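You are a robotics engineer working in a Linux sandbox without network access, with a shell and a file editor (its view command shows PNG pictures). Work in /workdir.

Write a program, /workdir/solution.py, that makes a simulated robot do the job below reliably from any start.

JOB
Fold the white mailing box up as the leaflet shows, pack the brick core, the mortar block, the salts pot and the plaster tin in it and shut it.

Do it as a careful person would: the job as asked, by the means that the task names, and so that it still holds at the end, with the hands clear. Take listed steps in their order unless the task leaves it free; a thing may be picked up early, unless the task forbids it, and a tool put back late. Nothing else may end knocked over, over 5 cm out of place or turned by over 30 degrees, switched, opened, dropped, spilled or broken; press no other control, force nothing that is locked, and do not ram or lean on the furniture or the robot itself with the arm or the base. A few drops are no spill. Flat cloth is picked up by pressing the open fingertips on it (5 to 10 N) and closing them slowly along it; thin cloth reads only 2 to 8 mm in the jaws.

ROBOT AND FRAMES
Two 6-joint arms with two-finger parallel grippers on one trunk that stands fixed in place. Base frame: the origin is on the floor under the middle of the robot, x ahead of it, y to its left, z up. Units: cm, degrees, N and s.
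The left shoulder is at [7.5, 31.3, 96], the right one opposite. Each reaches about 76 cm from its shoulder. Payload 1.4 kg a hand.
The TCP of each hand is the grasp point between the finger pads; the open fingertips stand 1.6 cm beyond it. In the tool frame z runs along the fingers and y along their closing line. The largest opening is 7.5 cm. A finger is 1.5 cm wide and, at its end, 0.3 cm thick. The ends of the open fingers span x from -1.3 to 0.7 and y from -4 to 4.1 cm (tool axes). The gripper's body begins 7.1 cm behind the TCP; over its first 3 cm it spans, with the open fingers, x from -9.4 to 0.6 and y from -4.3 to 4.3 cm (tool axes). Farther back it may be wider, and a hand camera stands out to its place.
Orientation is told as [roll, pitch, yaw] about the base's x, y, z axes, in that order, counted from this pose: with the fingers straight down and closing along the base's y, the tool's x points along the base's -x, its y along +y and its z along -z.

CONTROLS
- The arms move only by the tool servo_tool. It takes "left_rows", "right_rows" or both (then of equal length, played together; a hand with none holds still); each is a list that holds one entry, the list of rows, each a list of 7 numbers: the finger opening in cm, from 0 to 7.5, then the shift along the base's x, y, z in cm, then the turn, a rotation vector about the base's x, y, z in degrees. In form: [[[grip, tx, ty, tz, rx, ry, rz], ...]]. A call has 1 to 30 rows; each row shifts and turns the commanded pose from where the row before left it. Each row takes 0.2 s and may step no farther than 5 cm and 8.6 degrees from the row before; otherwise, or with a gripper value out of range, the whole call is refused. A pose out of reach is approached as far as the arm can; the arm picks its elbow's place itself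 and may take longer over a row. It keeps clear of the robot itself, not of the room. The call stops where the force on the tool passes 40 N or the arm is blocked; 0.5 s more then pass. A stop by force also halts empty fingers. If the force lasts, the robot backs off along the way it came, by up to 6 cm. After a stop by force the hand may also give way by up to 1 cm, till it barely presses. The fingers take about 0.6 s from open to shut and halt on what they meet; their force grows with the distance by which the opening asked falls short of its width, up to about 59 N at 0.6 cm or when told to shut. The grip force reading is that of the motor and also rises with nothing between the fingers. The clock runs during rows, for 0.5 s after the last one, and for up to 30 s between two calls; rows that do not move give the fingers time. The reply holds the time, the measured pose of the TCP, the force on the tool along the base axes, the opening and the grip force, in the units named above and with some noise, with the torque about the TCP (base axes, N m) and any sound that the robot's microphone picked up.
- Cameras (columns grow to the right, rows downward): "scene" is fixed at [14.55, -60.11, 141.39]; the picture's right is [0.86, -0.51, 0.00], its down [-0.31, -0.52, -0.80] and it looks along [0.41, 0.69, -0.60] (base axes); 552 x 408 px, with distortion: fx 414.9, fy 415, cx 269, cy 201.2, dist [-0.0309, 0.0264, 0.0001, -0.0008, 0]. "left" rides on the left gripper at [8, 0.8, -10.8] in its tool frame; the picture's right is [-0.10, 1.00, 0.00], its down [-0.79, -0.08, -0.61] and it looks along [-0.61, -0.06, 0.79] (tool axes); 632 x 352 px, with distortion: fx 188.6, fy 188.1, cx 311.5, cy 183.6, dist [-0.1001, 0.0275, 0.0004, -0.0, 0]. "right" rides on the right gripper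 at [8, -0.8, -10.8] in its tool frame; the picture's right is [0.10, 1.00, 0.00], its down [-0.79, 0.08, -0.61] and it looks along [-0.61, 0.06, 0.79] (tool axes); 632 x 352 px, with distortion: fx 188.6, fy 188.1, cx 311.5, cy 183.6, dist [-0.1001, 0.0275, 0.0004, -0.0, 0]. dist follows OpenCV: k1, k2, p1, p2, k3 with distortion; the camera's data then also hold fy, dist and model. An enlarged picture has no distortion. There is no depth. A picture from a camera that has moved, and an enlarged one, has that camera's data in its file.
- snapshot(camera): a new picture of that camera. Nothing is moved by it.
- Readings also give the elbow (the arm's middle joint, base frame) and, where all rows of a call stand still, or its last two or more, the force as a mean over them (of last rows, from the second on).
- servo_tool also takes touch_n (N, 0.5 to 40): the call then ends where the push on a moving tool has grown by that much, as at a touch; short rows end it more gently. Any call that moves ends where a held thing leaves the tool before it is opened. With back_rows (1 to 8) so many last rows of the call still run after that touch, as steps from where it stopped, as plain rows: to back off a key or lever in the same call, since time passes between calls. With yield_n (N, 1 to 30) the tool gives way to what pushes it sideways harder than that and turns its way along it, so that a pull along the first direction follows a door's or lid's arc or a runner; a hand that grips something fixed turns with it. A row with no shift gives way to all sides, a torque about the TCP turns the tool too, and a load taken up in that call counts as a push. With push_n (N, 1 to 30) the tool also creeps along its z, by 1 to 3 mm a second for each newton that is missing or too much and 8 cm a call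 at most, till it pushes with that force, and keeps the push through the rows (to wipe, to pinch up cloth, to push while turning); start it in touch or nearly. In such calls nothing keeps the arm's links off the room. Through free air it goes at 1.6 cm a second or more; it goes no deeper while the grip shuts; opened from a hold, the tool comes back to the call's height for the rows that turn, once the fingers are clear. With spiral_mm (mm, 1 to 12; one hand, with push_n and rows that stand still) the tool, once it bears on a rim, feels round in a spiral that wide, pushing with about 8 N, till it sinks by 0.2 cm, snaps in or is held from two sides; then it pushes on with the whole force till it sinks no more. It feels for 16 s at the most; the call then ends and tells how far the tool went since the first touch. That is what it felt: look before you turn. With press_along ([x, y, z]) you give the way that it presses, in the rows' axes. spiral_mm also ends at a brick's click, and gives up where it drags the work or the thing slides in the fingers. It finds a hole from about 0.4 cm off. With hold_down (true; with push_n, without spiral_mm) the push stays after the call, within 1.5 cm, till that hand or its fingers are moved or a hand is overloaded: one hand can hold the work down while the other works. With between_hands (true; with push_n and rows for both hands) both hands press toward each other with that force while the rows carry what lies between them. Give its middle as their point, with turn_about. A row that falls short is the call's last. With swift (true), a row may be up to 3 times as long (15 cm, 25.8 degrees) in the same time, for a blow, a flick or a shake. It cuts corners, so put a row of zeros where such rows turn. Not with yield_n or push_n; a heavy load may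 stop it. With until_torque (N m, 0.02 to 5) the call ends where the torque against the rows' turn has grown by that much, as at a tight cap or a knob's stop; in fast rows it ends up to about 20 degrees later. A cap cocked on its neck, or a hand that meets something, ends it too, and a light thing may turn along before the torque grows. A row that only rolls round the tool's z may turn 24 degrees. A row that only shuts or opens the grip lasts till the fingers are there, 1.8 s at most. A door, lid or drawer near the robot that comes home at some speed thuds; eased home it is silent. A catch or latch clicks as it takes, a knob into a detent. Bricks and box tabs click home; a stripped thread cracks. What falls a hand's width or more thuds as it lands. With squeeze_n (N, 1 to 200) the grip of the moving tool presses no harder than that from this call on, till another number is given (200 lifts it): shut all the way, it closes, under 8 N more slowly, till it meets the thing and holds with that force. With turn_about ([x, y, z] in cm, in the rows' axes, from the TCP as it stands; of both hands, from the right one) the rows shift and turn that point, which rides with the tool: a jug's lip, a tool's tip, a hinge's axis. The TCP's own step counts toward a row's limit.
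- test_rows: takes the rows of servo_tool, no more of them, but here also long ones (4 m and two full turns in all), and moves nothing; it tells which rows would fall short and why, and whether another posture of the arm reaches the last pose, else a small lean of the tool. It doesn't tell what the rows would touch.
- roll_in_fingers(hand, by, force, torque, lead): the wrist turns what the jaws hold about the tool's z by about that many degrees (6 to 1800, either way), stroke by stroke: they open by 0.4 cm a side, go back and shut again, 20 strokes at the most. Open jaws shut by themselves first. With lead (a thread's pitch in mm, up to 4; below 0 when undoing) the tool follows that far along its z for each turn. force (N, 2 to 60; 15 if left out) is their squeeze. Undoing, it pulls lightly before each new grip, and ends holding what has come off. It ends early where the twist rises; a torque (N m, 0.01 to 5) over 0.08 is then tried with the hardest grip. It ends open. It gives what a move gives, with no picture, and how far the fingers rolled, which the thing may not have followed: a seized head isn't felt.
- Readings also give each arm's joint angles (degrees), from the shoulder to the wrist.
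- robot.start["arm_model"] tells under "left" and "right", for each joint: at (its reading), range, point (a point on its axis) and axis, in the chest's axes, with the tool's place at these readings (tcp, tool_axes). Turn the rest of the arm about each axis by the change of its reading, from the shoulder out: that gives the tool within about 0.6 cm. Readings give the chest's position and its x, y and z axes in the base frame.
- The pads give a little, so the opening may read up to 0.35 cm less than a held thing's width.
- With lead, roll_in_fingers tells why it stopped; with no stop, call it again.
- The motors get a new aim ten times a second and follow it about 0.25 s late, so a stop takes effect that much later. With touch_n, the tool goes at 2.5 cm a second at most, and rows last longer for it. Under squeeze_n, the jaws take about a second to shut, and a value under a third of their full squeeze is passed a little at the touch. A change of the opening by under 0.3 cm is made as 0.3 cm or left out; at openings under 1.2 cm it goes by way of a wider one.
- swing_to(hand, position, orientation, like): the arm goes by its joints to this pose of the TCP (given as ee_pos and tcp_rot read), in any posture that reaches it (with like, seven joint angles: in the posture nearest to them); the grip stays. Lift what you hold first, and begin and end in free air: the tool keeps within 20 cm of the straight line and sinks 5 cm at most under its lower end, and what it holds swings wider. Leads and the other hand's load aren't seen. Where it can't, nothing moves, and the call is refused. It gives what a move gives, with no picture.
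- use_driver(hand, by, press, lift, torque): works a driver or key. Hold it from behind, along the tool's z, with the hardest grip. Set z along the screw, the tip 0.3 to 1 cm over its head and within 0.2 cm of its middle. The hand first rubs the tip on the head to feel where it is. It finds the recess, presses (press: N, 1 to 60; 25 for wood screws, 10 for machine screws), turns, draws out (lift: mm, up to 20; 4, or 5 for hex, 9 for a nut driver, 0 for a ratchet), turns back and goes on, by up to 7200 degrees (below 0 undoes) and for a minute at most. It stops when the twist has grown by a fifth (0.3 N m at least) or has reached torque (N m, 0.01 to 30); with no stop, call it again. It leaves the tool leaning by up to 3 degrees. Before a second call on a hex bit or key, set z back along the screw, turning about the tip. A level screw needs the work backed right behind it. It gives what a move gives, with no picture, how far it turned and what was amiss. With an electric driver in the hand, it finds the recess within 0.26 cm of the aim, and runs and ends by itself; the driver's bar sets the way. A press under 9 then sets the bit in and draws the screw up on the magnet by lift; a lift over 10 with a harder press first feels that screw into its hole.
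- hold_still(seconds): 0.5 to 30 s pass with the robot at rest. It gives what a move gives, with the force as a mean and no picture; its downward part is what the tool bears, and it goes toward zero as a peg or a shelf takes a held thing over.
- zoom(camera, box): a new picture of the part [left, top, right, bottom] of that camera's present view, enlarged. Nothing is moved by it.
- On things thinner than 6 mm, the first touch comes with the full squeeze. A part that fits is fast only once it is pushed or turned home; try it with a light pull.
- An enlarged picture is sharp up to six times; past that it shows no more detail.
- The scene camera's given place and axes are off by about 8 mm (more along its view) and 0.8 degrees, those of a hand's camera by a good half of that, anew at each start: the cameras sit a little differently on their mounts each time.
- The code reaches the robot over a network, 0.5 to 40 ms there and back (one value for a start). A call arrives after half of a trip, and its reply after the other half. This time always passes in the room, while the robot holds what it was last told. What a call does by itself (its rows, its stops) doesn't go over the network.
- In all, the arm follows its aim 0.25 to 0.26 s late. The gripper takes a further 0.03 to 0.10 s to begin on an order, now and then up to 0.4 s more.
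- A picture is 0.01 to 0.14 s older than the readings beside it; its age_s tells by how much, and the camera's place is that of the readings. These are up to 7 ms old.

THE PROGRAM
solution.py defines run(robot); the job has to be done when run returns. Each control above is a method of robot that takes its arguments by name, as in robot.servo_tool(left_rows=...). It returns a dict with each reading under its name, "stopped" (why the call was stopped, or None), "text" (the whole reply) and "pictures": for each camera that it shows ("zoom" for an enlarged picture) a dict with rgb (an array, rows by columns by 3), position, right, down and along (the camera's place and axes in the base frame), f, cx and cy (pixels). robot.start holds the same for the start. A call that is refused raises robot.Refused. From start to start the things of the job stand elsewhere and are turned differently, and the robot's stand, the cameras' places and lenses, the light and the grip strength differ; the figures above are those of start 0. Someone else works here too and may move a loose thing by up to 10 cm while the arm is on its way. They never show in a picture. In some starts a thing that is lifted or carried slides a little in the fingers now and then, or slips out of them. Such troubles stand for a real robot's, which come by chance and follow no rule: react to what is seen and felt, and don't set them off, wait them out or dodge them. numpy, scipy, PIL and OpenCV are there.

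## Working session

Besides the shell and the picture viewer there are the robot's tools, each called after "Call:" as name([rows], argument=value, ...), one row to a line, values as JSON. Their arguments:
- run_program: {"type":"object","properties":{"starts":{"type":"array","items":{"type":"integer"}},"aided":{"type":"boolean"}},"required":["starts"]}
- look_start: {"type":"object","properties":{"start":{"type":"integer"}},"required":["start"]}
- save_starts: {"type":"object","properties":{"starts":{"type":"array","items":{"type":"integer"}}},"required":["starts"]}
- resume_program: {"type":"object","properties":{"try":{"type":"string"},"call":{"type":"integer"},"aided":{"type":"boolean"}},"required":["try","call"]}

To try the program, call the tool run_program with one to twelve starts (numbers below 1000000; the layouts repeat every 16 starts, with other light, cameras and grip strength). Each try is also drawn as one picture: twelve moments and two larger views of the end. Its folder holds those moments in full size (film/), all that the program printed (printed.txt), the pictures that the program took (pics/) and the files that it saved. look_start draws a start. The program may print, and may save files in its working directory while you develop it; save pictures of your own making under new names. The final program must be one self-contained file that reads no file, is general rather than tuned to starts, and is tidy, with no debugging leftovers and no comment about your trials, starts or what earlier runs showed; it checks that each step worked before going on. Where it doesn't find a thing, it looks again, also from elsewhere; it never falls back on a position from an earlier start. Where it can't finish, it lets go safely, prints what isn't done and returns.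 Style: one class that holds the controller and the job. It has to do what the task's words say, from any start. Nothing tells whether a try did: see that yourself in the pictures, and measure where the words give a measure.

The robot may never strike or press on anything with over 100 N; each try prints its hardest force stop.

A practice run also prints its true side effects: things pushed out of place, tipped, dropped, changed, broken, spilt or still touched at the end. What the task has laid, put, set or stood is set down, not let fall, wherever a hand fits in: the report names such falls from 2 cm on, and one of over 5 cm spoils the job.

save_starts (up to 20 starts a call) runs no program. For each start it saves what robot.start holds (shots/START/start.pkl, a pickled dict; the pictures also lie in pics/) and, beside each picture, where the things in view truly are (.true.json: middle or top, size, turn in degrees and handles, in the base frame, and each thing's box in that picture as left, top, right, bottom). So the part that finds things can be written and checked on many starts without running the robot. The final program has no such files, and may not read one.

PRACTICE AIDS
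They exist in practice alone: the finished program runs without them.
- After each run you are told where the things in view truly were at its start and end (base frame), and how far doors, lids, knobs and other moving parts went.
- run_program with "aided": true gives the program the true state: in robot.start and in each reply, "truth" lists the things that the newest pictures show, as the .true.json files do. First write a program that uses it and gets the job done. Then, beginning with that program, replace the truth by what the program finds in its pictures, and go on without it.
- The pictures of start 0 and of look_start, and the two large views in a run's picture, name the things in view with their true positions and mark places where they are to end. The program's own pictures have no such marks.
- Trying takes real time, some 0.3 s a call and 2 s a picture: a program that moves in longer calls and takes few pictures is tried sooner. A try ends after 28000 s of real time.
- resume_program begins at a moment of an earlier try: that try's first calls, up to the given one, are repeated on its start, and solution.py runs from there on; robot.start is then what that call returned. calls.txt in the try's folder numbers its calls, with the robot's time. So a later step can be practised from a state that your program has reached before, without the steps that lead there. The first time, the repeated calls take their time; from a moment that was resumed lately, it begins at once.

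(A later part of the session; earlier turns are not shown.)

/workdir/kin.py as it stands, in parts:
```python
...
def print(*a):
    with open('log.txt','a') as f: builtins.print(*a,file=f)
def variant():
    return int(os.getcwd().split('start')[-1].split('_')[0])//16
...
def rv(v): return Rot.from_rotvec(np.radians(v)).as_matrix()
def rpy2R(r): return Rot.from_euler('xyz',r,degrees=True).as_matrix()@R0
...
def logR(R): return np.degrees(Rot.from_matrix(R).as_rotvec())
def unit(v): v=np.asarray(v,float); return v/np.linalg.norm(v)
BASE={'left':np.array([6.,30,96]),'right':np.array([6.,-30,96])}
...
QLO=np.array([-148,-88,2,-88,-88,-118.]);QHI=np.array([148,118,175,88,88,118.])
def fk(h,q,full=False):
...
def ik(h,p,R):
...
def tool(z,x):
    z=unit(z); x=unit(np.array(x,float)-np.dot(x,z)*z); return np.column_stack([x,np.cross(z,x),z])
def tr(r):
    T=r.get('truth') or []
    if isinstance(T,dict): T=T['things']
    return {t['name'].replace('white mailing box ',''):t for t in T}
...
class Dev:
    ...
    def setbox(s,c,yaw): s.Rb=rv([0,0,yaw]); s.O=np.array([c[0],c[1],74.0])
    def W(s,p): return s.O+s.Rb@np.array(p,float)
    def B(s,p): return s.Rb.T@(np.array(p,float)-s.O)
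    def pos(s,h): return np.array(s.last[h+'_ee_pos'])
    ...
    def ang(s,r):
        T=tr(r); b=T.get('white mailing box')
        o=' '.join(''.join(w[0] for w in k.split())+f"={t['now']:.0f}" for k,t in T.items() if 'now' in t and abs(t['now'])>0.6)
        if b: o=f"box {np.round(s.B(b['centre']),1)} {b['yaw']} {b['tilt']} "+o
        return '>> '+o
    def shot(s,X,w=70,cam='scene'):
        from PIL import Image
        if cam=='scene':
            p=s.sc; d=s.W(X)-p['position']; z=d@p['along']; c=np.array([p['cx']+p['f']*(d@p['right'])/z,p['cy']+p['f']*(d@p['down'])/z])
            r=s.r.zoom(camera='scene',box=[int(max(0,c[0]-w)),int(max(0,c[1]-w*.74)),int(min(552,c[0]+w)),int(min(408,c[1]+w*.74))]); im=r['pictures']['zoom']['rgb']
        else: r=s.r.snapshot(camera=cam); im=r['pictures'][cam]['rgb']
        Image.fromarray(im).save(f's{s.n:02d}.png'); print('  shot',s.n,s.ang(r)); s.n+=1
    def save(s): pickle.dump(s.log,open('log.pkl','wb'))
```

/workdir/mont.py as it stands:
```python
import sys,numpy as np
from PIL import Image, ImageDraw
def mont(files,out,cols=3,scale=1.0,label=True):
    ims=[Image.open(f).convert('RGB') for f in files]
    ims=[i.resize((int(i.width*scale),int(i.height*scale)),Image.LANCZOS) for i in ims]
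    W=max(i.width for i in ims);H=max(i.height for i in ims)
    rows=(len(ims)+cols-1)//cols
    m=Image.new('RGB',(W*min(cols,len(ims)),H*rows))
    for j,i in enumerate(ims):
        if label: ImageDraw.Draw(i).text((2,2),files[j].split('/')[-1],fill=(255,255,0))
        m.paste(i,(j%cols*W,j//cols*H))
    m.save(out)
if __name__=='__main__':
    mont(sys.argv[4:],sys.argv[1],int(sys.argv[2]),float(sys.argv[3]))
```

```bash
cd /workdir; for s in 8 24 40; do echo $s; grep -v shot runs/008_start$s/log.txt | tail -n +4 | cut -d'|' -f1,2,5| cut -c1-150; done; D=runs/008_start24; python3 mont.py /tmp/a.png 3 1 $D/s0[0-8].png
```

```text
8
r 7.4 cmd 12.74 -1.00 -2.46 | tip 13.04 -0.60 0.40 | g 7.5  >> box [0.  0.  0.1] -4.0 0 
r 9.3 cmd 12.24 -1.00 -2.38 | tip 12.94 -0.53 0.43 | g 5.71  >> box [0.  0.  0.1] -4.0 0 
r 10.4 cmd 12.30 -1.00 -2.20 | tip 12.85 -0.45 0.54 | g 5.16  >> box [0.  0.  0.1] -4.0 0 
r 11.3 cmd 12.12 -1.00 -1.85 | tip 12.87 -0.52 0.82 | g 5.15  >> box [0.  0.  0.1] -4.0 0 
r 12.2 cmd 11.88 -1.00 -1.51 | tip 12.86 -0.61 1.09 | g 5.15  >> box [0.  0.  0.1] -4.0 0 
r 13.3 cmd 11.60 -1.00 -1.18 | tip 12.73 -0.57 1.36 | g 5.14  >> box [0.  0.  0.1] -4.0 0 
r 14.2 cmd 11.28 -1.00 -0.88 | tip 12.56 -0.54 1.65 | g 5.12  >> box [0.  0.  0.1] -4.0 0 
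r 15.2 cmd 10.92 -1.00 -0.59 | tip 12.28 -0.43 1.93 | g 5.12  >> box [0.  0.  0.1] -4.0 0 
r 16.2 cmd 10.41 -1.00 -0.28 | tip 11.94 -0.45 2.21 | g 5.12  >> box [0.  0.  0.1] -4.0 0 
r 17.1 cmd 10.71 -1.00 0.67 | tip 12.38 -0.46 3.19 | g 7.46  >> box [-0.1 -0.   0.1] -5.0 0 
r 19.3 cmd 12.55 -1.00 -2.20 | tip 13.80 -0.50 0.74 | g 7.49  >> box [-0.2  0.1  0.1] -5.0 0 
r 21.3 cmd 9.80 -1.00 -2.20 | tip 12.47 -0.29 0.65 | g 4.63  >> box [0.  0.  0.1] -4.0 0 
r 22.4 cmd 12.55 -1.00 -2.20 | tip 13.69 -0.42 0.72 | g 7.49  >> box [-0.3  0.1  0.1] -5.0 0 
r 25.9 cmd 9.00 -1.00 -2.20 | tip 11.81 -0.19 0.66 | g 2.45  >> box [0.2 0.  0.1] -4.0 0 
r 28.1 cmd 12.55 -1.00 -2.20 | tip 14.05 -0.17 0.74 | g 7.49  >> box [-0.1  0.2  0.1] -4.0 0 
r 31.7 cmd 9.00 -1.00 -2.20 | tip 11.46 0.15 0.52 | g 1.5  >> box [-0.   0.3  0.1] -4.0 0 
r 33.8 cmd 12.55 -1.00 -2.20 | tip 14.12 -0.52 0.74 | g 7.49  >> box [-0.3  0.4  0.1] -4.0 0 
r 37.4 cmd 9.00 -1.00 -2.20 | tip 10.93 -0.01 0.74 | g 1.75  >> box [-0.6  0.7  0.1] -5.0 0 
r 39.9 cmd 12.55 -1.00 -2.20 | tip 13.86 -0.28 0.69 | g 7.46  >> box [-0.7  0.8  0.1] -5.0 0 
r 43.4 cmd 9.00 -1.00 -2.20 | tip 10.73 0.09 0.81 | g 1.72  >> box [-0.7  1.   0.1] -5.0 0 
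r 45.8 cmd 12.55 -1.00 -2.20 | tip 13.77 -0.44 0.69 | g 7.46  >> box [-0.8  1.   0.1] -5.0 0 
r 47.3 cmd 11.75 -1.00 10.00 | tip 11.74 -1.52 9.11 | g 7.49  >> box [-0.9  0.9  0.2] -5.0 0 
r 52.8 cmd 11.75 -1.00 10.00 | tip 11.75 -1.43 9.16 | g 7.49  >> box [-0.9  0.9  0.2] -5.0 0 
r 58.3 cmd 11.75 -1.00 10.00 | tip 11.75 -1.38 9.21 | g 7.49  >> box [-0.9  0.9  0.2] -5.0 0 
r 63.8 cmd 11.75 -1.00 10.00 | tip 11.77 -1.32 9.24 | g 7.49  >> box [-0.9  0.9  0.2] -5.0 0 
24
r 7.3 cmd 12.73 -1.00 -2.59 | tip 12.96 -0.59 0.33 | g 7.49  >> box [0.  0.  0.1] -4.0 0 
r 9.1 cmd 12.24 -1.00 -2.48 | tip 13.03 -0.55 0.35 | g 6.12  >> box [0.1 0.  0.1] -4.0 0 rs=1
r 10.1 cmd 12.30 -1.00 -2.20 | tip 13.10 -0.46 0.50 | g 5.14  >> box [-0.1  0.1  0.1] -4.0 0 
r 11.1 cmd 12.12 -1.00 -1.85 | tip 13.12 -0.60 0.81 | g 5.11  >> box [-0.1  0.1  0.1] -4.0 0 
r 12.0 cmd 11.88 -1.00 -1.51 | tip 13.03 -0.54 1.09 | g 5.11  >> box [-0.1  0.1  0.1] -4.0 0 
r 13.0 cmd 11.60 -1.00 -1.18 | tip 12.99 -0.63 1.38 | g 5.11  >> box [-0.1  0.1  0.1] -4.0 0 
r 14.0 cmd 11.28 -1.00 -0.88 | tip 12.79 -0.41 1.61 | g 5.08  >> box [-0.2  0.1  0.1] -4.0 0 
r 15.0 cmd 10.92 -1.00 -0.59 | tip 12.57 -0.41 1.84 | g 5.08  >> box [-0.2  0.1  0.1] -4.0 0 
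r 16.1 cmd 10.41 -1.00 -0.28 | tip 11.96 -0.37 2.17 | g 5.08  >> box [-0.5  0.3  0.2] -5.0 0 
r 17.0 cmd 10.71 -1.00 0.67 | tip 12.45 -0.41 3.12 | g 7.46  >> box [-0.6  0.3  0.1] -5.0 0 
r 19.1 cmd 12.55 -1.00 -2.20 | tip 13.88 -0.62 0.68 | g 7.49  >> box [-0.6  0.3  0.1] -5.0 0 
r 20.8 cmd 9.80 -1.00 -2.20 | tip 12.64 -0.43 0.64 | g 4.97  >> box [-0.5  0.3  0.1] -5.0 0 
r 21.9 cmd 12.55 -1.00 -2.20 | tip 13.58 -0.83 0.65 | g 7.46  >> box [-0.9  0.4  0.1] -5.0 0 
r 25.2 cmd 9.00 -1.00 -2.20 | tip 11.48 -0.56 0.59 | g 2.31  >> box [-0.4  0.5  0.1] -5.0 0 
r 27.3 cmd 12.55 -1.00 -2.20 | tip 13.70 -0.43 0.69 | g 7.49  >> box [-0.7  0.5  0.1] -6.0 0 
r 30.6 cmd 9.00 -1.00 -2.20 | tip 11.46 -0.14 0.74 | g 2.27  >> box [-0.3  0.6  0.1] -5.0 0 
r 32.8 cmd 12.55 -1.00 -2.20 | tip 13.96 -0.48 0.73 | g 7.49  >> box [-0.6  0.8  0.1] -5.0 0 
r 36.8 cmd 9.00 -1.00 -2.20 | tip 10.65 0.04 0.37 | g 0.66  >> box [-0.6  1.   0.1] -6.0 0 
r 39.2 cmd 12.55 -1.00 -2.20 | tip 13.82 -0.16 0.72 | g 7.49  >> box [-0.6  1.1  0.1] -6.0 0 
r 43.7 cmd 9.00 -1.00 -2.20 | tip 10.26 -0.03 -0.02 | g 0.0  >> box [-0.8  1.1  0.1] -6.0 0 
r 46.0 cmd 12.55 -1.00 -2.20 | tip 13.77 -0.28 0.69 | g 7.46  >> box [-0.7  1.3  0.1] -6.0 0 
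r 47.5 cmd 11.75 -1.00 10.00 | tip 11.75 -1.50 8.79 | g 7.46  >> box [-0.9  1.2  0.2] -6.0 0 
r 53.0 cmd 11.75 -1.00 10.00 | tip 11.73 -1.42 8.83 | g 7.46  >> box [-0.9  1.2  0.2] -6.0 0 
r 58.5 cmd 11.75 -1.00 10.00 | tip 11.73 -1.38 8.92 | g 7.46  >> box [-0.9  1.2  0.2] -6.0 0 
r 64.0 cmd 11.75 -1.00 10.00 | tip 11.75 -1.36 8.97 | g 7.46  >> box [-0.9  1.2  0.2] -6.0 0 
40
r 7.7 cmd 12.71 -1.00 -2.72 | tip 12.96 -0.74 0.53 | g 7.48  >> box [0.  0.  0.1] -4.0 0 
r 9.7 cmd 12.22 -1.00 -2.57 | tip 13.41 -0.69 0.39 | g 5.56  >> box [0.1 0.  0.1] -4.0 0 
r 10.8 cmd 12.30 -1.00 -2.20 | tip 14.12 0.01 1.33 | g 5.52  >> box [0.1 0.  0.1] -4.0 0 rs=8
r 12.3 cmd 12.12 -1.00 -1.85 | tip 13.30 -0.65 0.82 | g 5.12  >> box [-0.1 -0.   0.1] -4.0 0 
r 13.2 cmd 11.88 -1.00 -1.51 | tip 13.27 -0.67 1.10 | g 5.12  >> box [-0.1 -0.   0.1] -4.0 0 
r 14.3 cmd 11.60 -1.00 -1.18 | tip 13.13 -0.64 1.37 | g 5.08  >> box [-0.1 -0.   0.1] -4.0 0 
r 15.3 cmd 11.28 -1.00 -0.88 | tip 13.07 -0.74 1.62 | g 5.08  >> box [-0.1 -0.   0.1] -4.0 0 
r 16.2 cmd 10.92 -1.00 -0.59 | tip 12.73 -0.62 1.91 | g 5.08  >> box [-0.1 -0.   0.1] -4.0 0 
r 17.3 cmd 10.41 -1.00 -0.28 | tip 12.18 -0.57 2.16 | g 5.08  >> box [-0.3  0.1  0.1] -5.0 0 
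r 18.3 cmd 10.71 -1.00 0.67 | tip 12.60 -0.53 3.15 | g 7.44  >> box [-0.4  0.3  0.1] -5.0 0 
r 20.6 cmd 12.55 -1.00 -2.20 | tip 13.95 -0.60 0.70 | g 7.48  >> box [-0.5  0.3  0.1] -5.0 0 
r 22.3 cmd 9.80 -1.00 -2.20 | tip 12.85 -0.49 0.71 | g 5.22  >> box [-0.4  0.3  0.1] -5.0 0 
r 23.5 cmd 12.55 -1.00 -2.20 | tip 13.89 -0.67 0.70 | g 7.48  >> box [-0.6  0.3  0.1] -5.0 0 
r 27.1 cmd 9.00 -1.00 -2.20 | tip 11.73 -0.38 0.55 | g 1.9  >> box [-0.   0.3  0.1] -5.0 0 
r 29.2 cmd 12.55 -1.00 -2.20 | tip 14.02 -0.48 0.71 | g 7.48  >> box [-0.4  0.5  0.1] -5.0 0 
r 32.7 cmd 9.00 -1.00 -2.20 | tip 11.68 -0.15 0.63 | g 1.82  >> box [0.1 0.5 0.1] -5.0 0 
r 34.9 cmd 12.55 -1.00 -2.20 | tip 14.25 -0.41 0.76 | g 7.46  >> box [-0.2  0.7  0.1] -5.0 0 
r 38.3 cmd 9.00 -1.00 -2.20 | tip 11.24 -0.04 0.85 | g 2.06  >> box [-0.4  0.9  0.1] -5.0 0 
r 41.3 cmd 12.55 -1.00 -2.20 | tip 14.03 -0.49 0.69 | g 7.48  >> box [-0.5  1.1  0.1] -5.0 0 
r 44.7 cmd 9.00 -1.00 -2.20 | tip 10.92 0.03 0.94 | g 2.08  >> box [-0.6  1.2  0.1] -5.0 0 
r 47.0 cmd 12.55 -1.00 -2.20 | tip 13.90 -0.21 0.71 | g 7.48  >> box [-0.6  1.3  0.1] -5.0 0 
r 48.7 cmd 11.75 -1.00 10.00 | tip 11.69 -1.38 9.00 | g 7.48  >> box [-0.8  1.2  0.2] -6.0 0 
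r 54.3 cmd 11.75 -1.00 10.00 | tip 11.67 -1.28 9.07 | g 7.48  >> box [-0.8  1.2  0.2] -6.0 0 
r 59.8 cmd 11.75 -1.00 10.00 | tip 11.71 -1.29 9.11 | g 7.48  >> box [-0.8  1.2  0.2] -6.0 0 
r 65.3 cmd 11.75 -1.00 10.00 | tip 11.71 -1.26 9.13 | g 7.48  >> box [-0.8  1.2  0.2] -6.0 0 
```

View /tmp/a.png

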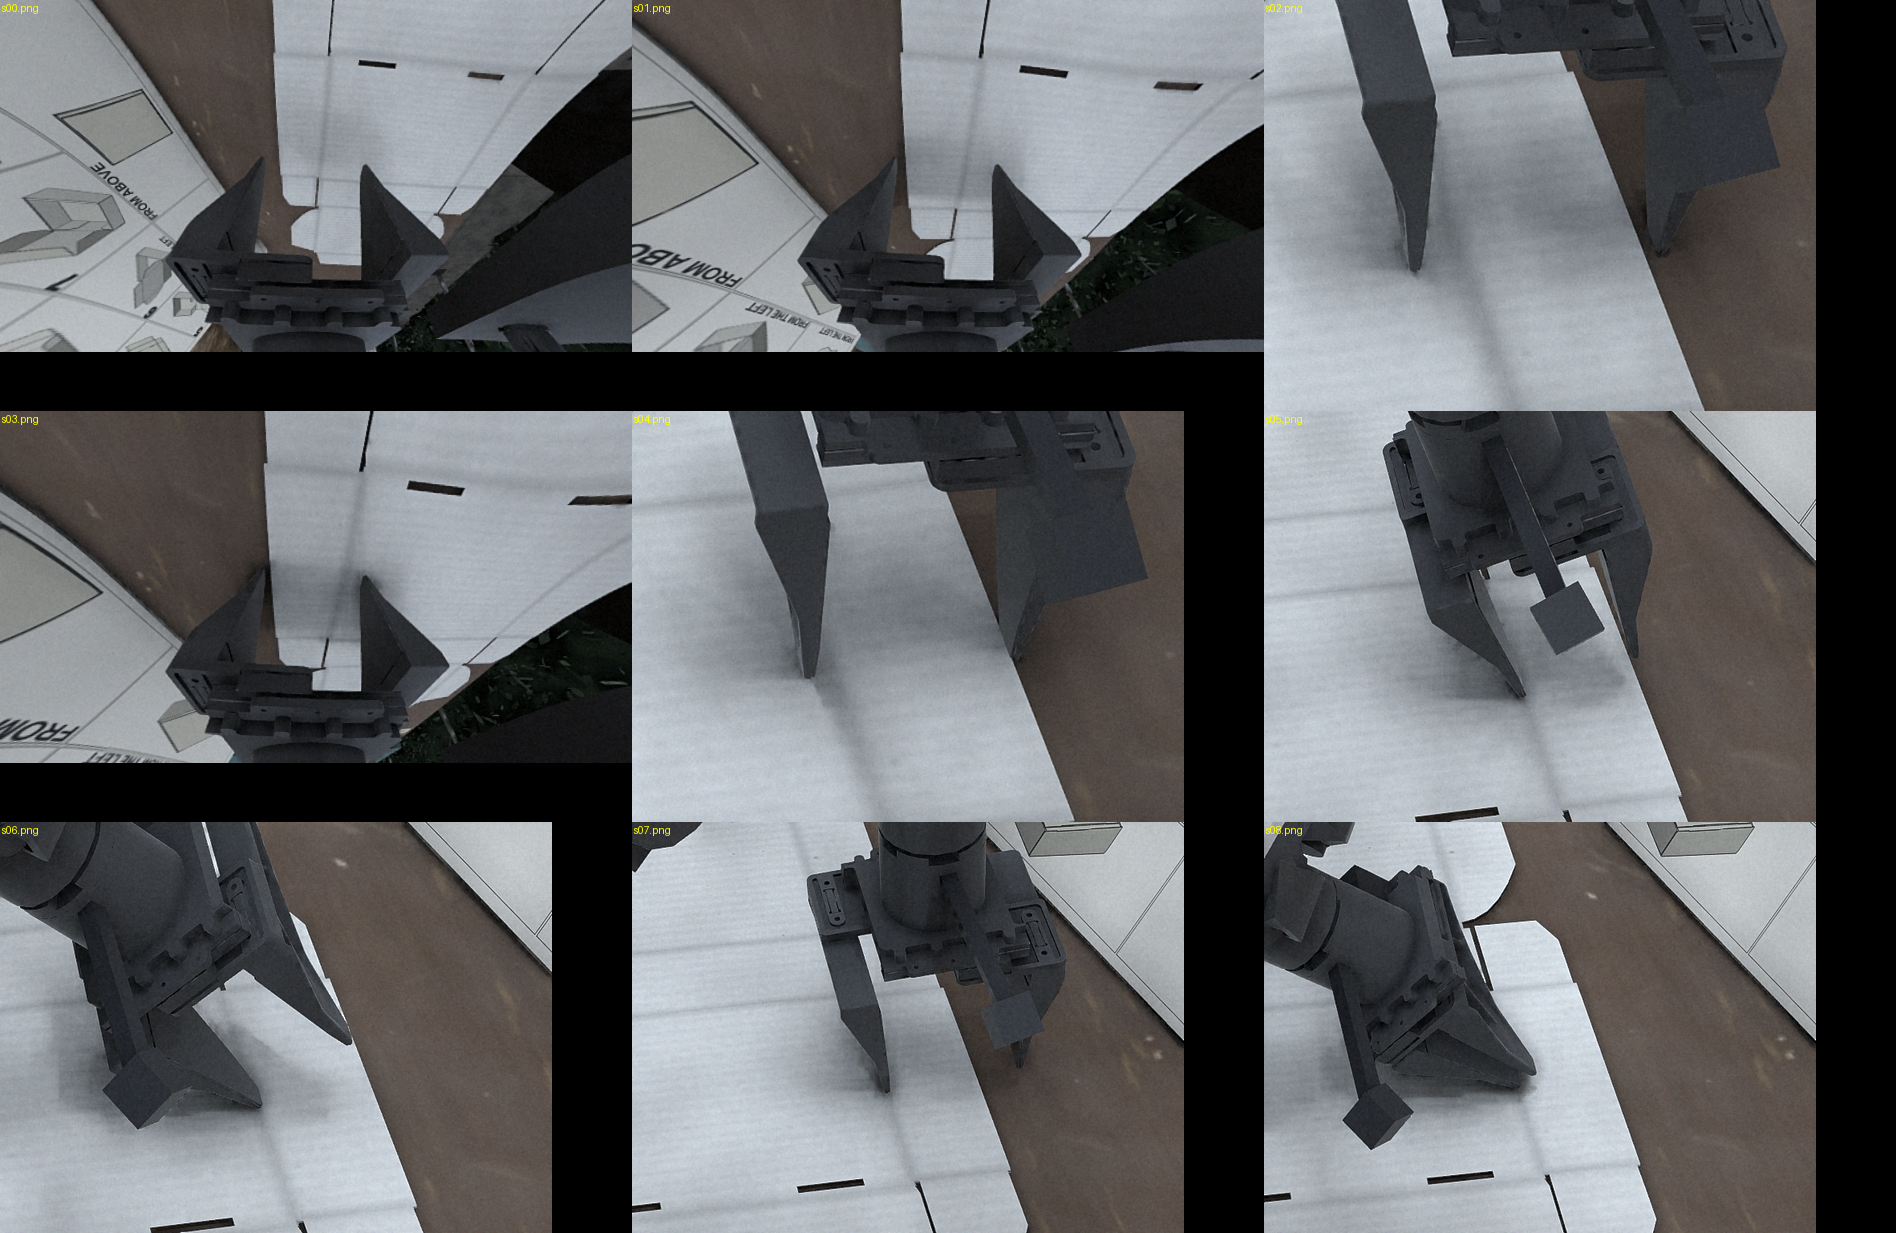

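```bash
cd /workdir
cat >> kin.py <<'EOF'
def jac(h,q,tip=np.zeros(3)):
    p,R,(S,E,W,C),ax=fk(h,q,True); p=p+R@tip
    ax=[ax[0],ax[1],ax[2],ax[3],ax[4],ax[5]]
    J=np.zeros((6,6))
    for j,(o,a) in enumerate(zip([BASE[h],S,E,W,C,C],ax)):
        J[:3,j]=np.cross(a,p-o)/100; J[3:,j]=a
    return J
EOF
python3 -c "
from kin import *
import glob
q=np.array([30,40,70,50,10,20.]);J=jac('right',q)
for j in range(6):
    d=np.zeros(6);d[j]=.01;p0,Ra=fk('right',q);p1,Rb=fk('right',q+d)
    assert np.allclose(np.r_[(p1-p0)/100/np.radians(.01),logR(Rb@Ra.T)/.01],J[:,j],atol=2e-3),j
for f in ['runs/006_start8','runs/006_start40','runs/008_start8','runs/008_start24','runs/008_start40']:
    X=[];Y=[]
    for h,cmd,L in pickle.load(open(f+'/log.pkl','rb')):
        h='right'
        qc,_=ik(h,*cmd[h]); q,_=ik(h,L[h+'_ee_pos'],rpy2R(L[h+'_tcp_rot']))
        X.append(np.radians(q-qc)); Y.append(jac(h,q).T@np.r_[L[h+'_wrist_force'],L[h+'_torque']])
    X=np.array(X);Y=np.array(Y)
    print(f,[ '%.1f %+.2f (%.2f)'%(*np.polyfit(X[:,j],Y[:,j],1),np.std(Y[:,j]-np.polyval(np.polyfit(X[:,j],Y[:,j],1),X[:,j]))) for j in range(6)])
    if f.endswith('6_start40'):
        for x,y in list(zip(X,Y))[1:]: print(np.round(np.degrees(x),1),np.round(y,2))
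"
```

```text
runs/006_start8 ['101.1 -0.21 (0.35)', '-26.3 +0.13 (0.89)', '122.6 -0.03 (0.95)', '26.6 -0.40 (1.30)', '13.8 -0.10 (0.23)', '-1.1 -0.02 (0.06)']
runs/006_start40 ['83.1 -0.06 (0.29)', '16.7 -0.59 (1.08)', '108.8 -1.32 (0.84)', '19.8 -0.71 (1.03)', '15.9 +0.02 (0.14)', '21.9 -0.08 (0.14)']
[ 0.3 -0.6  0.2  0.1 -0.5  0.6] [ 0.06 -0.17  0.07  0.2  -0.03  0.09]
[ 0.2 -0.8  1.2  0.3 -0.5  0.3] [0.92 1.78 2.66 2.57 0.24 0.51]
[ 0.2 -0.9  0.4 -0.  -0.5  0.3] [ 0.41 -0.9  -1.07 -0.86  0.1  -0.08]
[ 0.1 -1.6  0.2 -0.2 -0.5  0. ] [-0.31 -1.72 -1.3  -0.55 -0.12 -0.09]
[-0.6 -0.2 -1.  -1.9 -0.5 -0.7] [-1.32 -2.98 -4.25 -3.25 -0.32 -0.56]
[-0.7 -0.2 -0.8 -2.9 -1.1 -0.6] [-1.16 -1.81 -2.66 -1.95 -0.35 -0.34]
[-1.  -0.  -1.2 -3.4 -1.2 -0.9] [-1.6  -2.07 -3.06 -2.15 -0.44 -0.4 ]
[-0.9  0.5 -0.  -4.4 -1.8 -0.8] [-1.65 -0.16 -1.5  -1.58 -0.52 -0.31]
[-1.   0.9 -0.3 -4.2 -1.8 -1. ] [-1.46  0.96 -0.49 -1.1  -0.48 -0.25]
[-1.1  1.  -0.6 -4.  -1.9 -1. ] [-1.27 -0.78 -2.56 -2.37 -0.33 -0.47]
[-1.3  1.  -0.4 -4.4 -2.1 -1.3] [-1.91 -0.3  -2.36 -2.41 -0.63 -0.52]
[-0.3  0.7  0.2 -1.  -0.9 -0.5] [-0.48 -0.48 -1.37 -1.22 -0.28 -0.27]
[-0.4  0.7  0.1 -0.1 -0.9 -0.3] [-0.71 -0.38 -1.88 -1.73 -0.35 -0.32]
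[-0.4  0.8 -0.3  0.3 -0.8 -0.3] [-0.15 -0.8  -2.05 -1.58 -0.17 -0.28]
[-0.4  0.6  0.1  0.1 -0.8 -0.4] [-0.11 -0.39 -1.89 -1.58 -0.14 -0.31]
[-0.3  0.7  0.1 -0.  -0.8 -0.2] [-0.89 -0.98 -1.95 -1.26 -0.37 -0.24]
[-0.3  0.6 -0.1  0.2 -0.7 -0.2] [-0.5  -0.25 -1.46 -1.22 -0.3  -0.25]
[ 0.2  0.2  1.4 -0.8 -0.7  0.3] [ 0.17  1.04  0.26 -0.45 -0.03 -0.  ]
runs/008_start8 ['58.0 -0.04 (0.59)', '44.3 -0.72 (1.53)', '115.3 +0.29 (0.72)', '-0.3 +0.30 (1.35)', '9.6 +0.00 (0.20)', '19.9 +0.09 (0.17)']
runs/008_start24 ['28.6 -0.19 (0.53)', '29.8 -1.18 (1.61)', '96.3 +0.08 (1.03)', '9.1 +0.60 (1.62)', '11.8 +0.06 (0.19)', '25.0 +0.19 (0.18)']
runs/008_start40 ['20.3 +0.01 (0.62)', '54.1 -0.80 (1.58)', '106.5 +0.36 (1.27)', '10.8 +0.30 (1.54)', '8.2 -0.03 (0.24)', '19.4 +0.17 (0.18)']
```

```bash
cd /workdir
cat >> kin.py <<'EOF'
KJ=np.array([80,80,80,10,10,10.])
class Dev2(Dev):
    def __init__(s,robot):
        super().__init__(robot)
        s.st={h:dict(p=s.cmd[h][0].copy(),R=s.cmd[h][1].copy(),g=s.grip[h],F=np.zeros(3),at=np.array([0,0,0.])) for h in('left','right')}
    def pt(s,at,g): return np.array([at[0],at[1]*g/2,1.6+at[2]])
    def plan(s,h,ways):
        rows=[]; c=s.st[h]
        for w in ways:
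            at=np.array(w.get('at',c['at']),float); g1=w.get('g',c['g']); g0=c['g']
            Ra=c['R']; t0=c['p']+Ra@s.pt(at,g0); F0=c['F']
            R1=s.Rb@w['R'] if 'R' in w else Ra
            t1=s.W(w['p']) if 'p' in w else t0
            F1=s.Rb@np.array(w['F'],float) if 'F' in w else F0
            rot=logR(R1@Ra.T)
            m=int(max(w.get('n',1),np.ceil(np.linalg.norm(t1-t0)/w.get('step',3)),np.ceil(np.linalg.norm(rot)/6),np.ceil(np.linalg.norm(F1-F0)/4)))
            for j in range(1,m+1):
                a=j/m; R=rv(rot*a)@Ra; g=g0+(g1-g0)*a; F=F0+(F1-F0)*a; p=t0+(t1-t0)*a-R@s.pt(at,g)
                q,mg=ik(h,p,R); qc=q+np.degrees(jac(h,q,s.pt(at,g))[:3].T@F/KJ); pc,Rc=fk(h,qc)
                mg=min(mg,np.min(qc-QLO),np.min(QHI-qc),qc[2]-14)
                if mg<0: print('  !! IK',h,np.round(s.B(p),1),np.round(qc),round(mg,1))
                d=pc-s.cmd[h][0]; r=logR(Rc@s.cmd[h][1].T); k=int(np.ceil(max(np.linalg.norm(d)/4.9,np.linalg.norm(r)/8.5,1e-3)))
                rows+=[[float(np.clip(w.get('gc',g),0,7.5)),*(d/k),*(r/k)]]*k; s.cmd[h]=(pc,Rc)
            c.update(p=p,R=R,g=g1,F=F1,at=at); s.grip[h]=rows[-1][0]
        return rows
    def mv(s,left=None,right=None,tag='',**k):
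        R={h:s.plan(h,w if isinstance(w,list) else [w]) for h,w in(('left',left),('right',right)) if w is not None}
        n=max(map(len,R.values()))
        for h in R: R[h]+=[[s.grip[h],0,0,0,0,0,0]]*(n-len(R[h]))
        for i in range(0,n,30):
            s.last=s.r.servo_tool(**{h+'_rows':[R[h][i:i+30]] for h in R},**k)
            s.log.append((list(R),dict(s.cmd),{a:b for a,b in s.last.items() if a not in('pictures','truth')}))
        for h in R: s.show(h,tag)
    def show(s,h,tag=''):
        L=s.last; f=lambda v,n=1:' '.join(f'{a:.{n}f}' for a in v); c=s.st[h]
        t=s.B(s.pos(h)+s.rot(h)@s.pt(c['at'],L[h+'_finger_gap'])); want=s.B(c['p']+c['R']@s.pt(c['at'],c['g']))
        print(tag,h[0],L['clock'],'want',f(want),'is',f(t,2),'dR',f(s.Rb.T@logR(s.rot(h)@c['R'].T),0),'Fz',L[h+'_wrist_force'][2],'g',L[h+'_finger_gap'],L['stopped'] or '',*[l[-90:] for l in L['text'].split('\n') if 'reach' in l or 'sound' in l or 'heard' in l or 'click' in l],s.ang(L))
    def rebox(s):
        b=tr(s.last).get('white mailing box')
        if b: s.setbox(b['centre'],b['yaw'])
EOF
cat > exp.py <<'EOF'
def run(robot):
    V=variant()
    D=Dev2(robot); D.rebox()
    RL=tool([0,-.5,-1],[-1,0,0])
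    D.mv(left=[dict(p=[-1,6,10],R=RL,g=0),dict(p=[1,2,2]),dict(p=[1,2,.3],step=1),dict(F=[0,0,-18])],right=dict(p=[12,-8,8],R=tool([0,.3,-1],[0,-1,0]),g=4,at=[0,-1,0]))
    D.shot([5,0,0],110)
    lat=[0.0,0.45,0.45][V]
    print('y dir',tool([0,lat,-1],[0,-1,0])[:,1])
    for gam in ((5,12,20),(5,15,25),(5,15,25))[V]:
        for N in (3,7):
            D.rebox(); g=np.radians(gam); z=unit([0,lat,-1])*np.cos(g)+np.array([-np.sin(g),0,0])
            yv=np.array([np.cos(g),0,0])+unit([0,lat,-1])*np.sin(g); R=np.column_stack([np.cross(yv,z),yv,z]); side=1
            if R[1,0]>0: R=R@np.diag([-1,-1,1]); side=-1
            gap=7.5 if gam<10 else 4
            dn=[1.5,1.5,3.5][V]
            D.mv(right=[dict(p=[16.8,-4,2],R=R,g=gap,at=[0,side,0],F=[0,0,0]),dict(p=[16.8,-4,0],F=[0,0,-dn],n=3),dict(p=[15.6,-4,0],F=[-N-dn,0,-dn],n=4)],tag=f'gam{gam} N{N} push')
            if N==7: D.shot([15,-4,0],35)
            D.mv(right=[dict(p=[15.6,-4,.2],F=[-N,0,0]),dict(p=[15.3,-4,1.8],F=[-N,0,1],n=2)],tag='   lift')
            D.last=robot.hold_still(seconds=2); D.show('right','   hold')
            D.mv(right=[dict(F=[0,0,0]),dict(p=[17.5,-4,2])],tag='   off')
    D.save()
EOF
cat kin.py exp.py > solution.py
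```

```text
(no output)
```

Call:
run_program(starts=[8,24,40], aided=true)

```text
start 8: the program ran to its end; ended at 43 s after 29 calls; force stops 0; side effects: lab box is still touched; picture: runs/009_start8/film.png
truly, at the start (base frame, cm): white mailing box middle [34.5, -4.3, 74.1], turned -4.0 degrees; brick core middle [30.4, 44.7, 75.4], turned -50.0 degrees; white mailing box inside top [34.6, -4.1, 74.3], turned -4.0 degrees; mortar block middle [28.7, 33.0, 75.4], turned -94.0 degrees; salts pot middle [45.8, -27.7, 75.5], turned -62.0 degrees; plaster tin middle [36.7, -35.8, 75.3], turned -37.0 degrees; white mailing box front wall middle [33.8, -14.7, 74.1], turned to -0.0 degrees (shut 90.0, open 0.0); white mailing box lid middle [36.1, 16.0, 74.1], turned to 0.0 degrees (shut 90.0, open 0.0); white mailing box wall top middle [33.5, -17.8, 74.1], turned to -0.0 degrees (shut 90.0, open 0.0); white mailing box back wall middle [35.3, 6.1, 74.1], turned to -0.0 degrees (shut 90.0, open 0.0); white mailing box left lid wing middle [24.4, 17.2, 74.1], turned to 0.0 degrees (shut 90.0, open 0.0); white mailing box inner wall middle [33.3, -20.8, 74.1], turned to -0.0 degrees (shut 90.0, open 0.0); white mailing box left front ear middle [20.9, -13.6, 74.1], turned to -0.0 degrees (shut 90.0, open 0.0); white mailing box left back ear middle [22.5, 6.9, 74.1], turned to 0.0 degrees (shut 90.0, open 0.0); white mailing box left side middle [21.7, -3.3, 74.1], turned to 0.0 degrees (shut 90.0, open 0.0); white mailing box lid flap middle [36.8, 25.4, 74.1], turned to 0.0 degrees (shut 90.0, open 0.0)
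truly, at the end (base frame, cm): white mailing box middle [34.5, -4.3, 74.1], turned -4.0 degrees; brick core middle [30.4, 44.7, 75.4], turned -50.0 degrees; white mailing box inside top [34.6, -4.1, 74.3], turned -4.0 degrees; mortar block middle [28.7, 33.0, 75.4], turned -94.0 degrees; salts pot middle [45.8, -27.7, 75.5], turned -62.0 degrees; plaster tin middle [36.7, -35.8, 75.3], turned -37.0 degrees; white mailing box back wall middle [35.3, 6.1, 74.1], turned to 0.0 degrees (shut 90.0, open 0.0); white mailing box right front ear middle [46.6, -15.5, 74.2], turned to -0.0 degrees (shut 90.0, open 0.0); white mailing box right side middle [47.4, -5.3, 74.1], turned to 0.0 degrees (shut 90.0, open 0.0); white mailing box right back ear middle [48.2, 4.9, 74.1], turned to 0.0 degrees (shut 90.0, open 0.0); white mailing box left side middle [21.7, -3.3, 74.1], turned to 0.0 degrees (shut 90.0, open 0.0); white mailing box front wall middle [33.7, -14.7, 74.1], turned to -0.0 degrees (shut 90.0, open 0.0); white mailing box left back ear middle [22.5, 6.9, 74.1], turned to 0.0 degrees (shut 90.0, open 0.0); white mailing box lid middle [36.1, 16.0, 74.1], turned to -0.0 degrees (shut 90.0, open 0.0); white mailing box wall top middle [33.5, -17.8, 74.1], turned to -0.0 degrees (shut 90.0, open 0.0); white mailing box inner wall middle [33.3, -20.8, 74.1], turned to 0.0 degrees (shut 90.0, open 0.0)
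truly, parts that move: white mailing box front wall turns from 90 (shut) to 0 (open) degrees: -0 at the start, -0 to -0 on the way, -0 at the end; white mailing box lid turns from 90 (shut) to 0 (open) degrees: 0 at the start, 0 to 0 on the way, -0 at the end; white mailing box wall top turns from 90 (shut) to 0 (open) degrees: -0 at the start, -0 to -0 on the way, -0 at the end; white mailing box back wall turns from 90 (shut) to 0 (open) degrees: -0 at the start, -0 to -0 on the way, 0 at the end; white mailing box left lid wing turns from 90 (shut) to 0 (open) degrees: 0 at the start, 0 to 0 on the way, 0 at the end; white mailing box inner wall turns from 90 (shut) to 0 (open) degrees: -0 at the start, -0 to -0 on the way, 0 at the end; white mailing box left front ear turns from 90 (shut) to 0 (open) degrees: -0 at the start, -0 to -0 on the way, -0 at the end; white mailing box left back ear turns from 90 (shut) to 0 (open) degrees: 0 at the start, 0 to 0 on the way, 0 at the end

start 24: the program ran to its end; ended at 46 s after 29 calls; force stops 0; side effects: lab box is still touched; picture: runs/009_start24/film.png
truly, at the start (base frame, cm): white mailing box middle [34.5, -4.3, 74.1], turned -4.0 degrees; brick core middle [30.4, 44.7, 75.4], turned -50.0 degrees; white mailing box inside top [34.6, -4.1, 74.3], turned -4.0 degrees; mortar block middle [28.7, 33.0, 75.4], turned -94.0 degrees; salts pot middle [45.8, -27.7, 75.5], turned -62.0 degrees; plaster tin middle [36.7, -35.8, 75.3], turned -37.0 degrees; white mailing box front wall middle [33.8, -14.7, 74.1], turned to -0.0 degrees (shut 90.0, open 0.0); white mailing box lid middle [36.1, 16.0, 74.1], turned to 0.0 degrees (shut 90.0, open 0.0); white mailing box back wall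 middle [35.3, 6.1, 74.1], turned to -0.0 degrees (shut 90.0, open 0.0); white mailing box wall top middle [33.5, -17.8, 74.1], turned to -0.0 degrees (shut 90.0, open 0.0); white mailing box left lid wing middle [24.4, 17.2, 74.1], turned to 0.0 degrees (shut 90.0, open 0.0); white mailing box left back ear middle [22.5, 6.9, 74.1], turned to 0.0 degrees (shut 90.0, open 0.0); white mailing box left front ear middle [20.9, -13.6, 74.1], turned to -0.0 degrees (shut 90.0, open 0.0); white mailing box inner wall middle [33.3, -20.8, 74.1], turned to -0.0 degrees (shut 90.0, open 0.0); white mailing box left side middle [21.7, -3.3, 74.1], turned to 0.0 degrees (shut 90.0, open 0.0); white mailing box lid flap middle [36.8, 25.4, 74.1], turned to 0.0 degrees (shut 90.0, open 0.0)
truly, at the end (base frame, cm): white mailing box middle [33.5, -3.8, 74.1], turned -9.0 degrees; brick core middle [30.4, 44.7, 75.4], turned -50.0 degrees; white mailing box inside top [33.5, -3.6, 74.3], turned -9.0 degrees; mortar block middle [28.7, 33.0, 75.4], turned -94.0 degrees; salts pot middle [45.8, -27.7, 75.5], turned -62.0 degrees; plaster tin middle [36.7, -35.8, 75.3], turned -37.0 degrees; white mailing box back wall middle [35.1, 6.5, 74.2], turned to 0.0 degrees (shut 90.0, open 0.0); white mailing box right side middle [46.2, -5.8, 74.2], turned to 0.0 degrees (shut 90.0, open 0.0); white mailing box right front ear middle [44.6, -15.9, 74.2], turned to 0.1 degrees (shut 90.0, open 0.0); white mailing box right back ear middle [47.8, 4.4, 74.2], turned to 0.0 degrees (shut 90.0, open 0.0); white mailing box left side middle [20.7, -1.8, 74.2], turned to 0.0 degrees (shut 90.0, open 0.0); white mailing box front wall middle [31.9, -14.1, 74.2], turned to 0.0 degrees (shut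 90.0, open 0.0); white mailing box left back ear middle [22.3, 8.3, 74.2], turned to 0.0 degrees (shut 90.0, open 0.0); white mailing box lid middle [36.6, 16.3, 74.2], turned to -0.0 degrees (shut 90.0, open 0.0); white mailing box wall top middle [31.4, -17.1, 74.2], turned to 0.0 degrees (shut 90.0, open 0.0); white mailing box right lid wing middle [48.3, 14.8, 74.2], turned to 0.0 degrees (shut 90.0, open 0.0)
truly, parts that move: white mailing box front wall turns from 90 (shut) to 0 (open) degrees: -0 at the start, -0 to -0 on the way, 0 at the end; white mailing box lid turns from 90 (shut) to 0 (open) degrees: 0 at the start, 0 to 0 on the way, -0 at the end; white mailing box back wall turns from 90 (shut) to 0 (open) degrees: -0 at the start, -0 to -0 on the way, 0 at the end; white mailing box wall top turns from 90 (shut) to 0 (open) degrees: -0 at the start, -0 to -0 on the way, 0 at the end; white mailing box left lid wing turns from 90 (shut) to 0 (open) degrees: 0 at the start, 0 to 0 on the way, 0 at the end; white mailing box left back ear turns from 90 (shut) to 0 (open) degrees: 0 at the start, 0 to 0 on the way, 0 at the end; white mailing box left front ear turns from 90 (shut) to 0 (open) degrees: -0 at the start, -0 to -0 on the way, -0 at the end; white mailing box inner wall turns from 90 (shut) to 0 (open) degrees: -0 at the start, -0 to -0 on the way, 0 at the end

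start 40: the program ran to its end; ended at 48 s after 29 calls; force stops 0; side effects: lab box is still touched; picture: runs/009_start40/film.png
truly, at the start (base frame, cm): white mailing box middle [34.5, -4.3, 74.1], turned -4.0 degrees; brick core middle [30.4, 44.7, 75.4], turned -50.0 degrees; white mailing box inside top [34.6, -4.1, 74.3], turned -4.0 degrees; mortar block middle [28.7, 33.0, 75.4], turned -94.0 degrees; salts pot middle [45.8, -27.7, 75.5], turned -62.0 degrees; plaster tin middle [36.7, -35.8, 75.3], turned -37.0 degrees; white mailing box front wall middle [33.8, -14.7, 74.1], turned to -0.0 degrees (shut 90.0, open 0.0); white mailing box wall top middle [33.5, -17.8, 74.1], turned to -0.0 degrees (shut 90.0, open 0.0); white mailing box lid middle [36.1, 16.0, 74.1], turned to 0.0 degrees (shut 90.0, open 0.0); white mailing box left lid wing middle [24.4, 17.2, 74.1], turned to 0.0 degrees (shut 90.0, open 0.0); white mailing box inner wall middle [33.3, -20.8, 74.1], turned to -0.0 degrees (shut 90.0, open 0.0); white mailing box left front ear middle [20.9, -13.6, 74.1], turned to -0.0 degrees (shut 90.0, open 0.0); white mailing box back wall middle [35.3, 6.1, 74.1], turned to -0.0 degrees (shut 90.0, open 0.0); white mailing box left back ear middle [22.5, 6.9, 74.1], turned to 0.0 degrees (shut 90.0, open 0.0); white mailing box left side middle [21.7, -3.3, 74.1], turned to 0.0 degrees (shut 90.0, open 0.0); white mailing box lid flap middle [36.8, 25.4, 74.1], turned to 0.0 degrees (shut 90.0, open 0.0)
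truly, at the end (base frame, cm): white mailing box middle [33.8, -4.0, 74.1], turned -7.0 degrees; brick core middle [30.4, 44.7, 75.4], turned -50.0 degrees; white mailing box inside top [33.8, -3.8, 74.3], turned -7.0 degrees; mortar block middle [28.7, 33.0, 75.4], turned -94.0 degrees; salts pot middle [45.8, -27.7, 75.5], turned -62.0 degrees; plaster tin middle [36.7, -35.8, 75.3], turned -37.0 degrees; white mailing box back wall middle [35.1, 6.4, 74.2], turned to 0.0 degrees (shut 90.0, open 0.0); white mailing box right side middle [46.6, -5.6, 74.2], turned to 1.3 degrees (shut 90.0, open 0.0); white mailing box right front ear middle [45.2, -15.8, 74.2], turned to 0.0 degrees (shut 90.0, open 0.0); white mailing box right back ear middle [47.9, 4.5, 74.2], turned to 0.0 degrees (shut 90.0, open 0.0); white mailing box left side middle [21.0, -2.3, 74.2], turned to 0.0 degrees (shut 90.0, open 0.0); white mailing box front wall middle [32.4, -14.3, 74.1], turned to -0.0 degrees (shut 90.0, open 0.0); white mailing box left back ear middle [22.3, 7.9, 74.2], turned to 0.0 degrees (shut 90.0, open 0.0); white mailing box lid middle [36.4, 16.2, 74.2], turned to -0.0 degrees (shut 90.0, open 0.0); white mailing box wall top middle [32.0, -17.4, 74.1], turned to 0.0 degrees (shut 90.0, open 0.0); white mailing box right lid wing middle [48.1, 15.0, 74.2], turned to 0.0 degrees (shut 90.0, open 0.0)
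truly, parts that move: white mailing box front wall turns from 90 (shut) to 0 (open) degrees: -0 at the start, -0 to -0 on the way, -0 at the end; white mailing box wall top turns from 90 (shut) to 0 (open) degrees: -0 at the start, -0 to -0 on the way, 0 at the end; white mailing box lid turns from 90 (shut) to 0 (open) degrees: 0 at the start, 0 to 0 on the way, -0 at the end; white mailing box left lid wing turns from 90 (shut) to 0 (open) degrees: 0 at the start, 0 to 0 on the way, 0 at the end; white mailing box inner wall turns from 90 (shut) to 0 (open) degrees: -0 at the start, -0 to -0 on the way, -0 at the end; white mailing box left front ear turns from 90 (shut) to 0 (open) degrees: -0 at the start, -0 to -0 on the way, -0 at the end; white mailing box back wall turns from 90 (shut) to 0 (open) degrees: -0 at the start, -0 to -0 on the way, 0 at the end; white mailing box left back ear turns from 90 (shut) to 0 (open) degrees: 0 at the start, 0 to 0 on the way, 0 at the end
```

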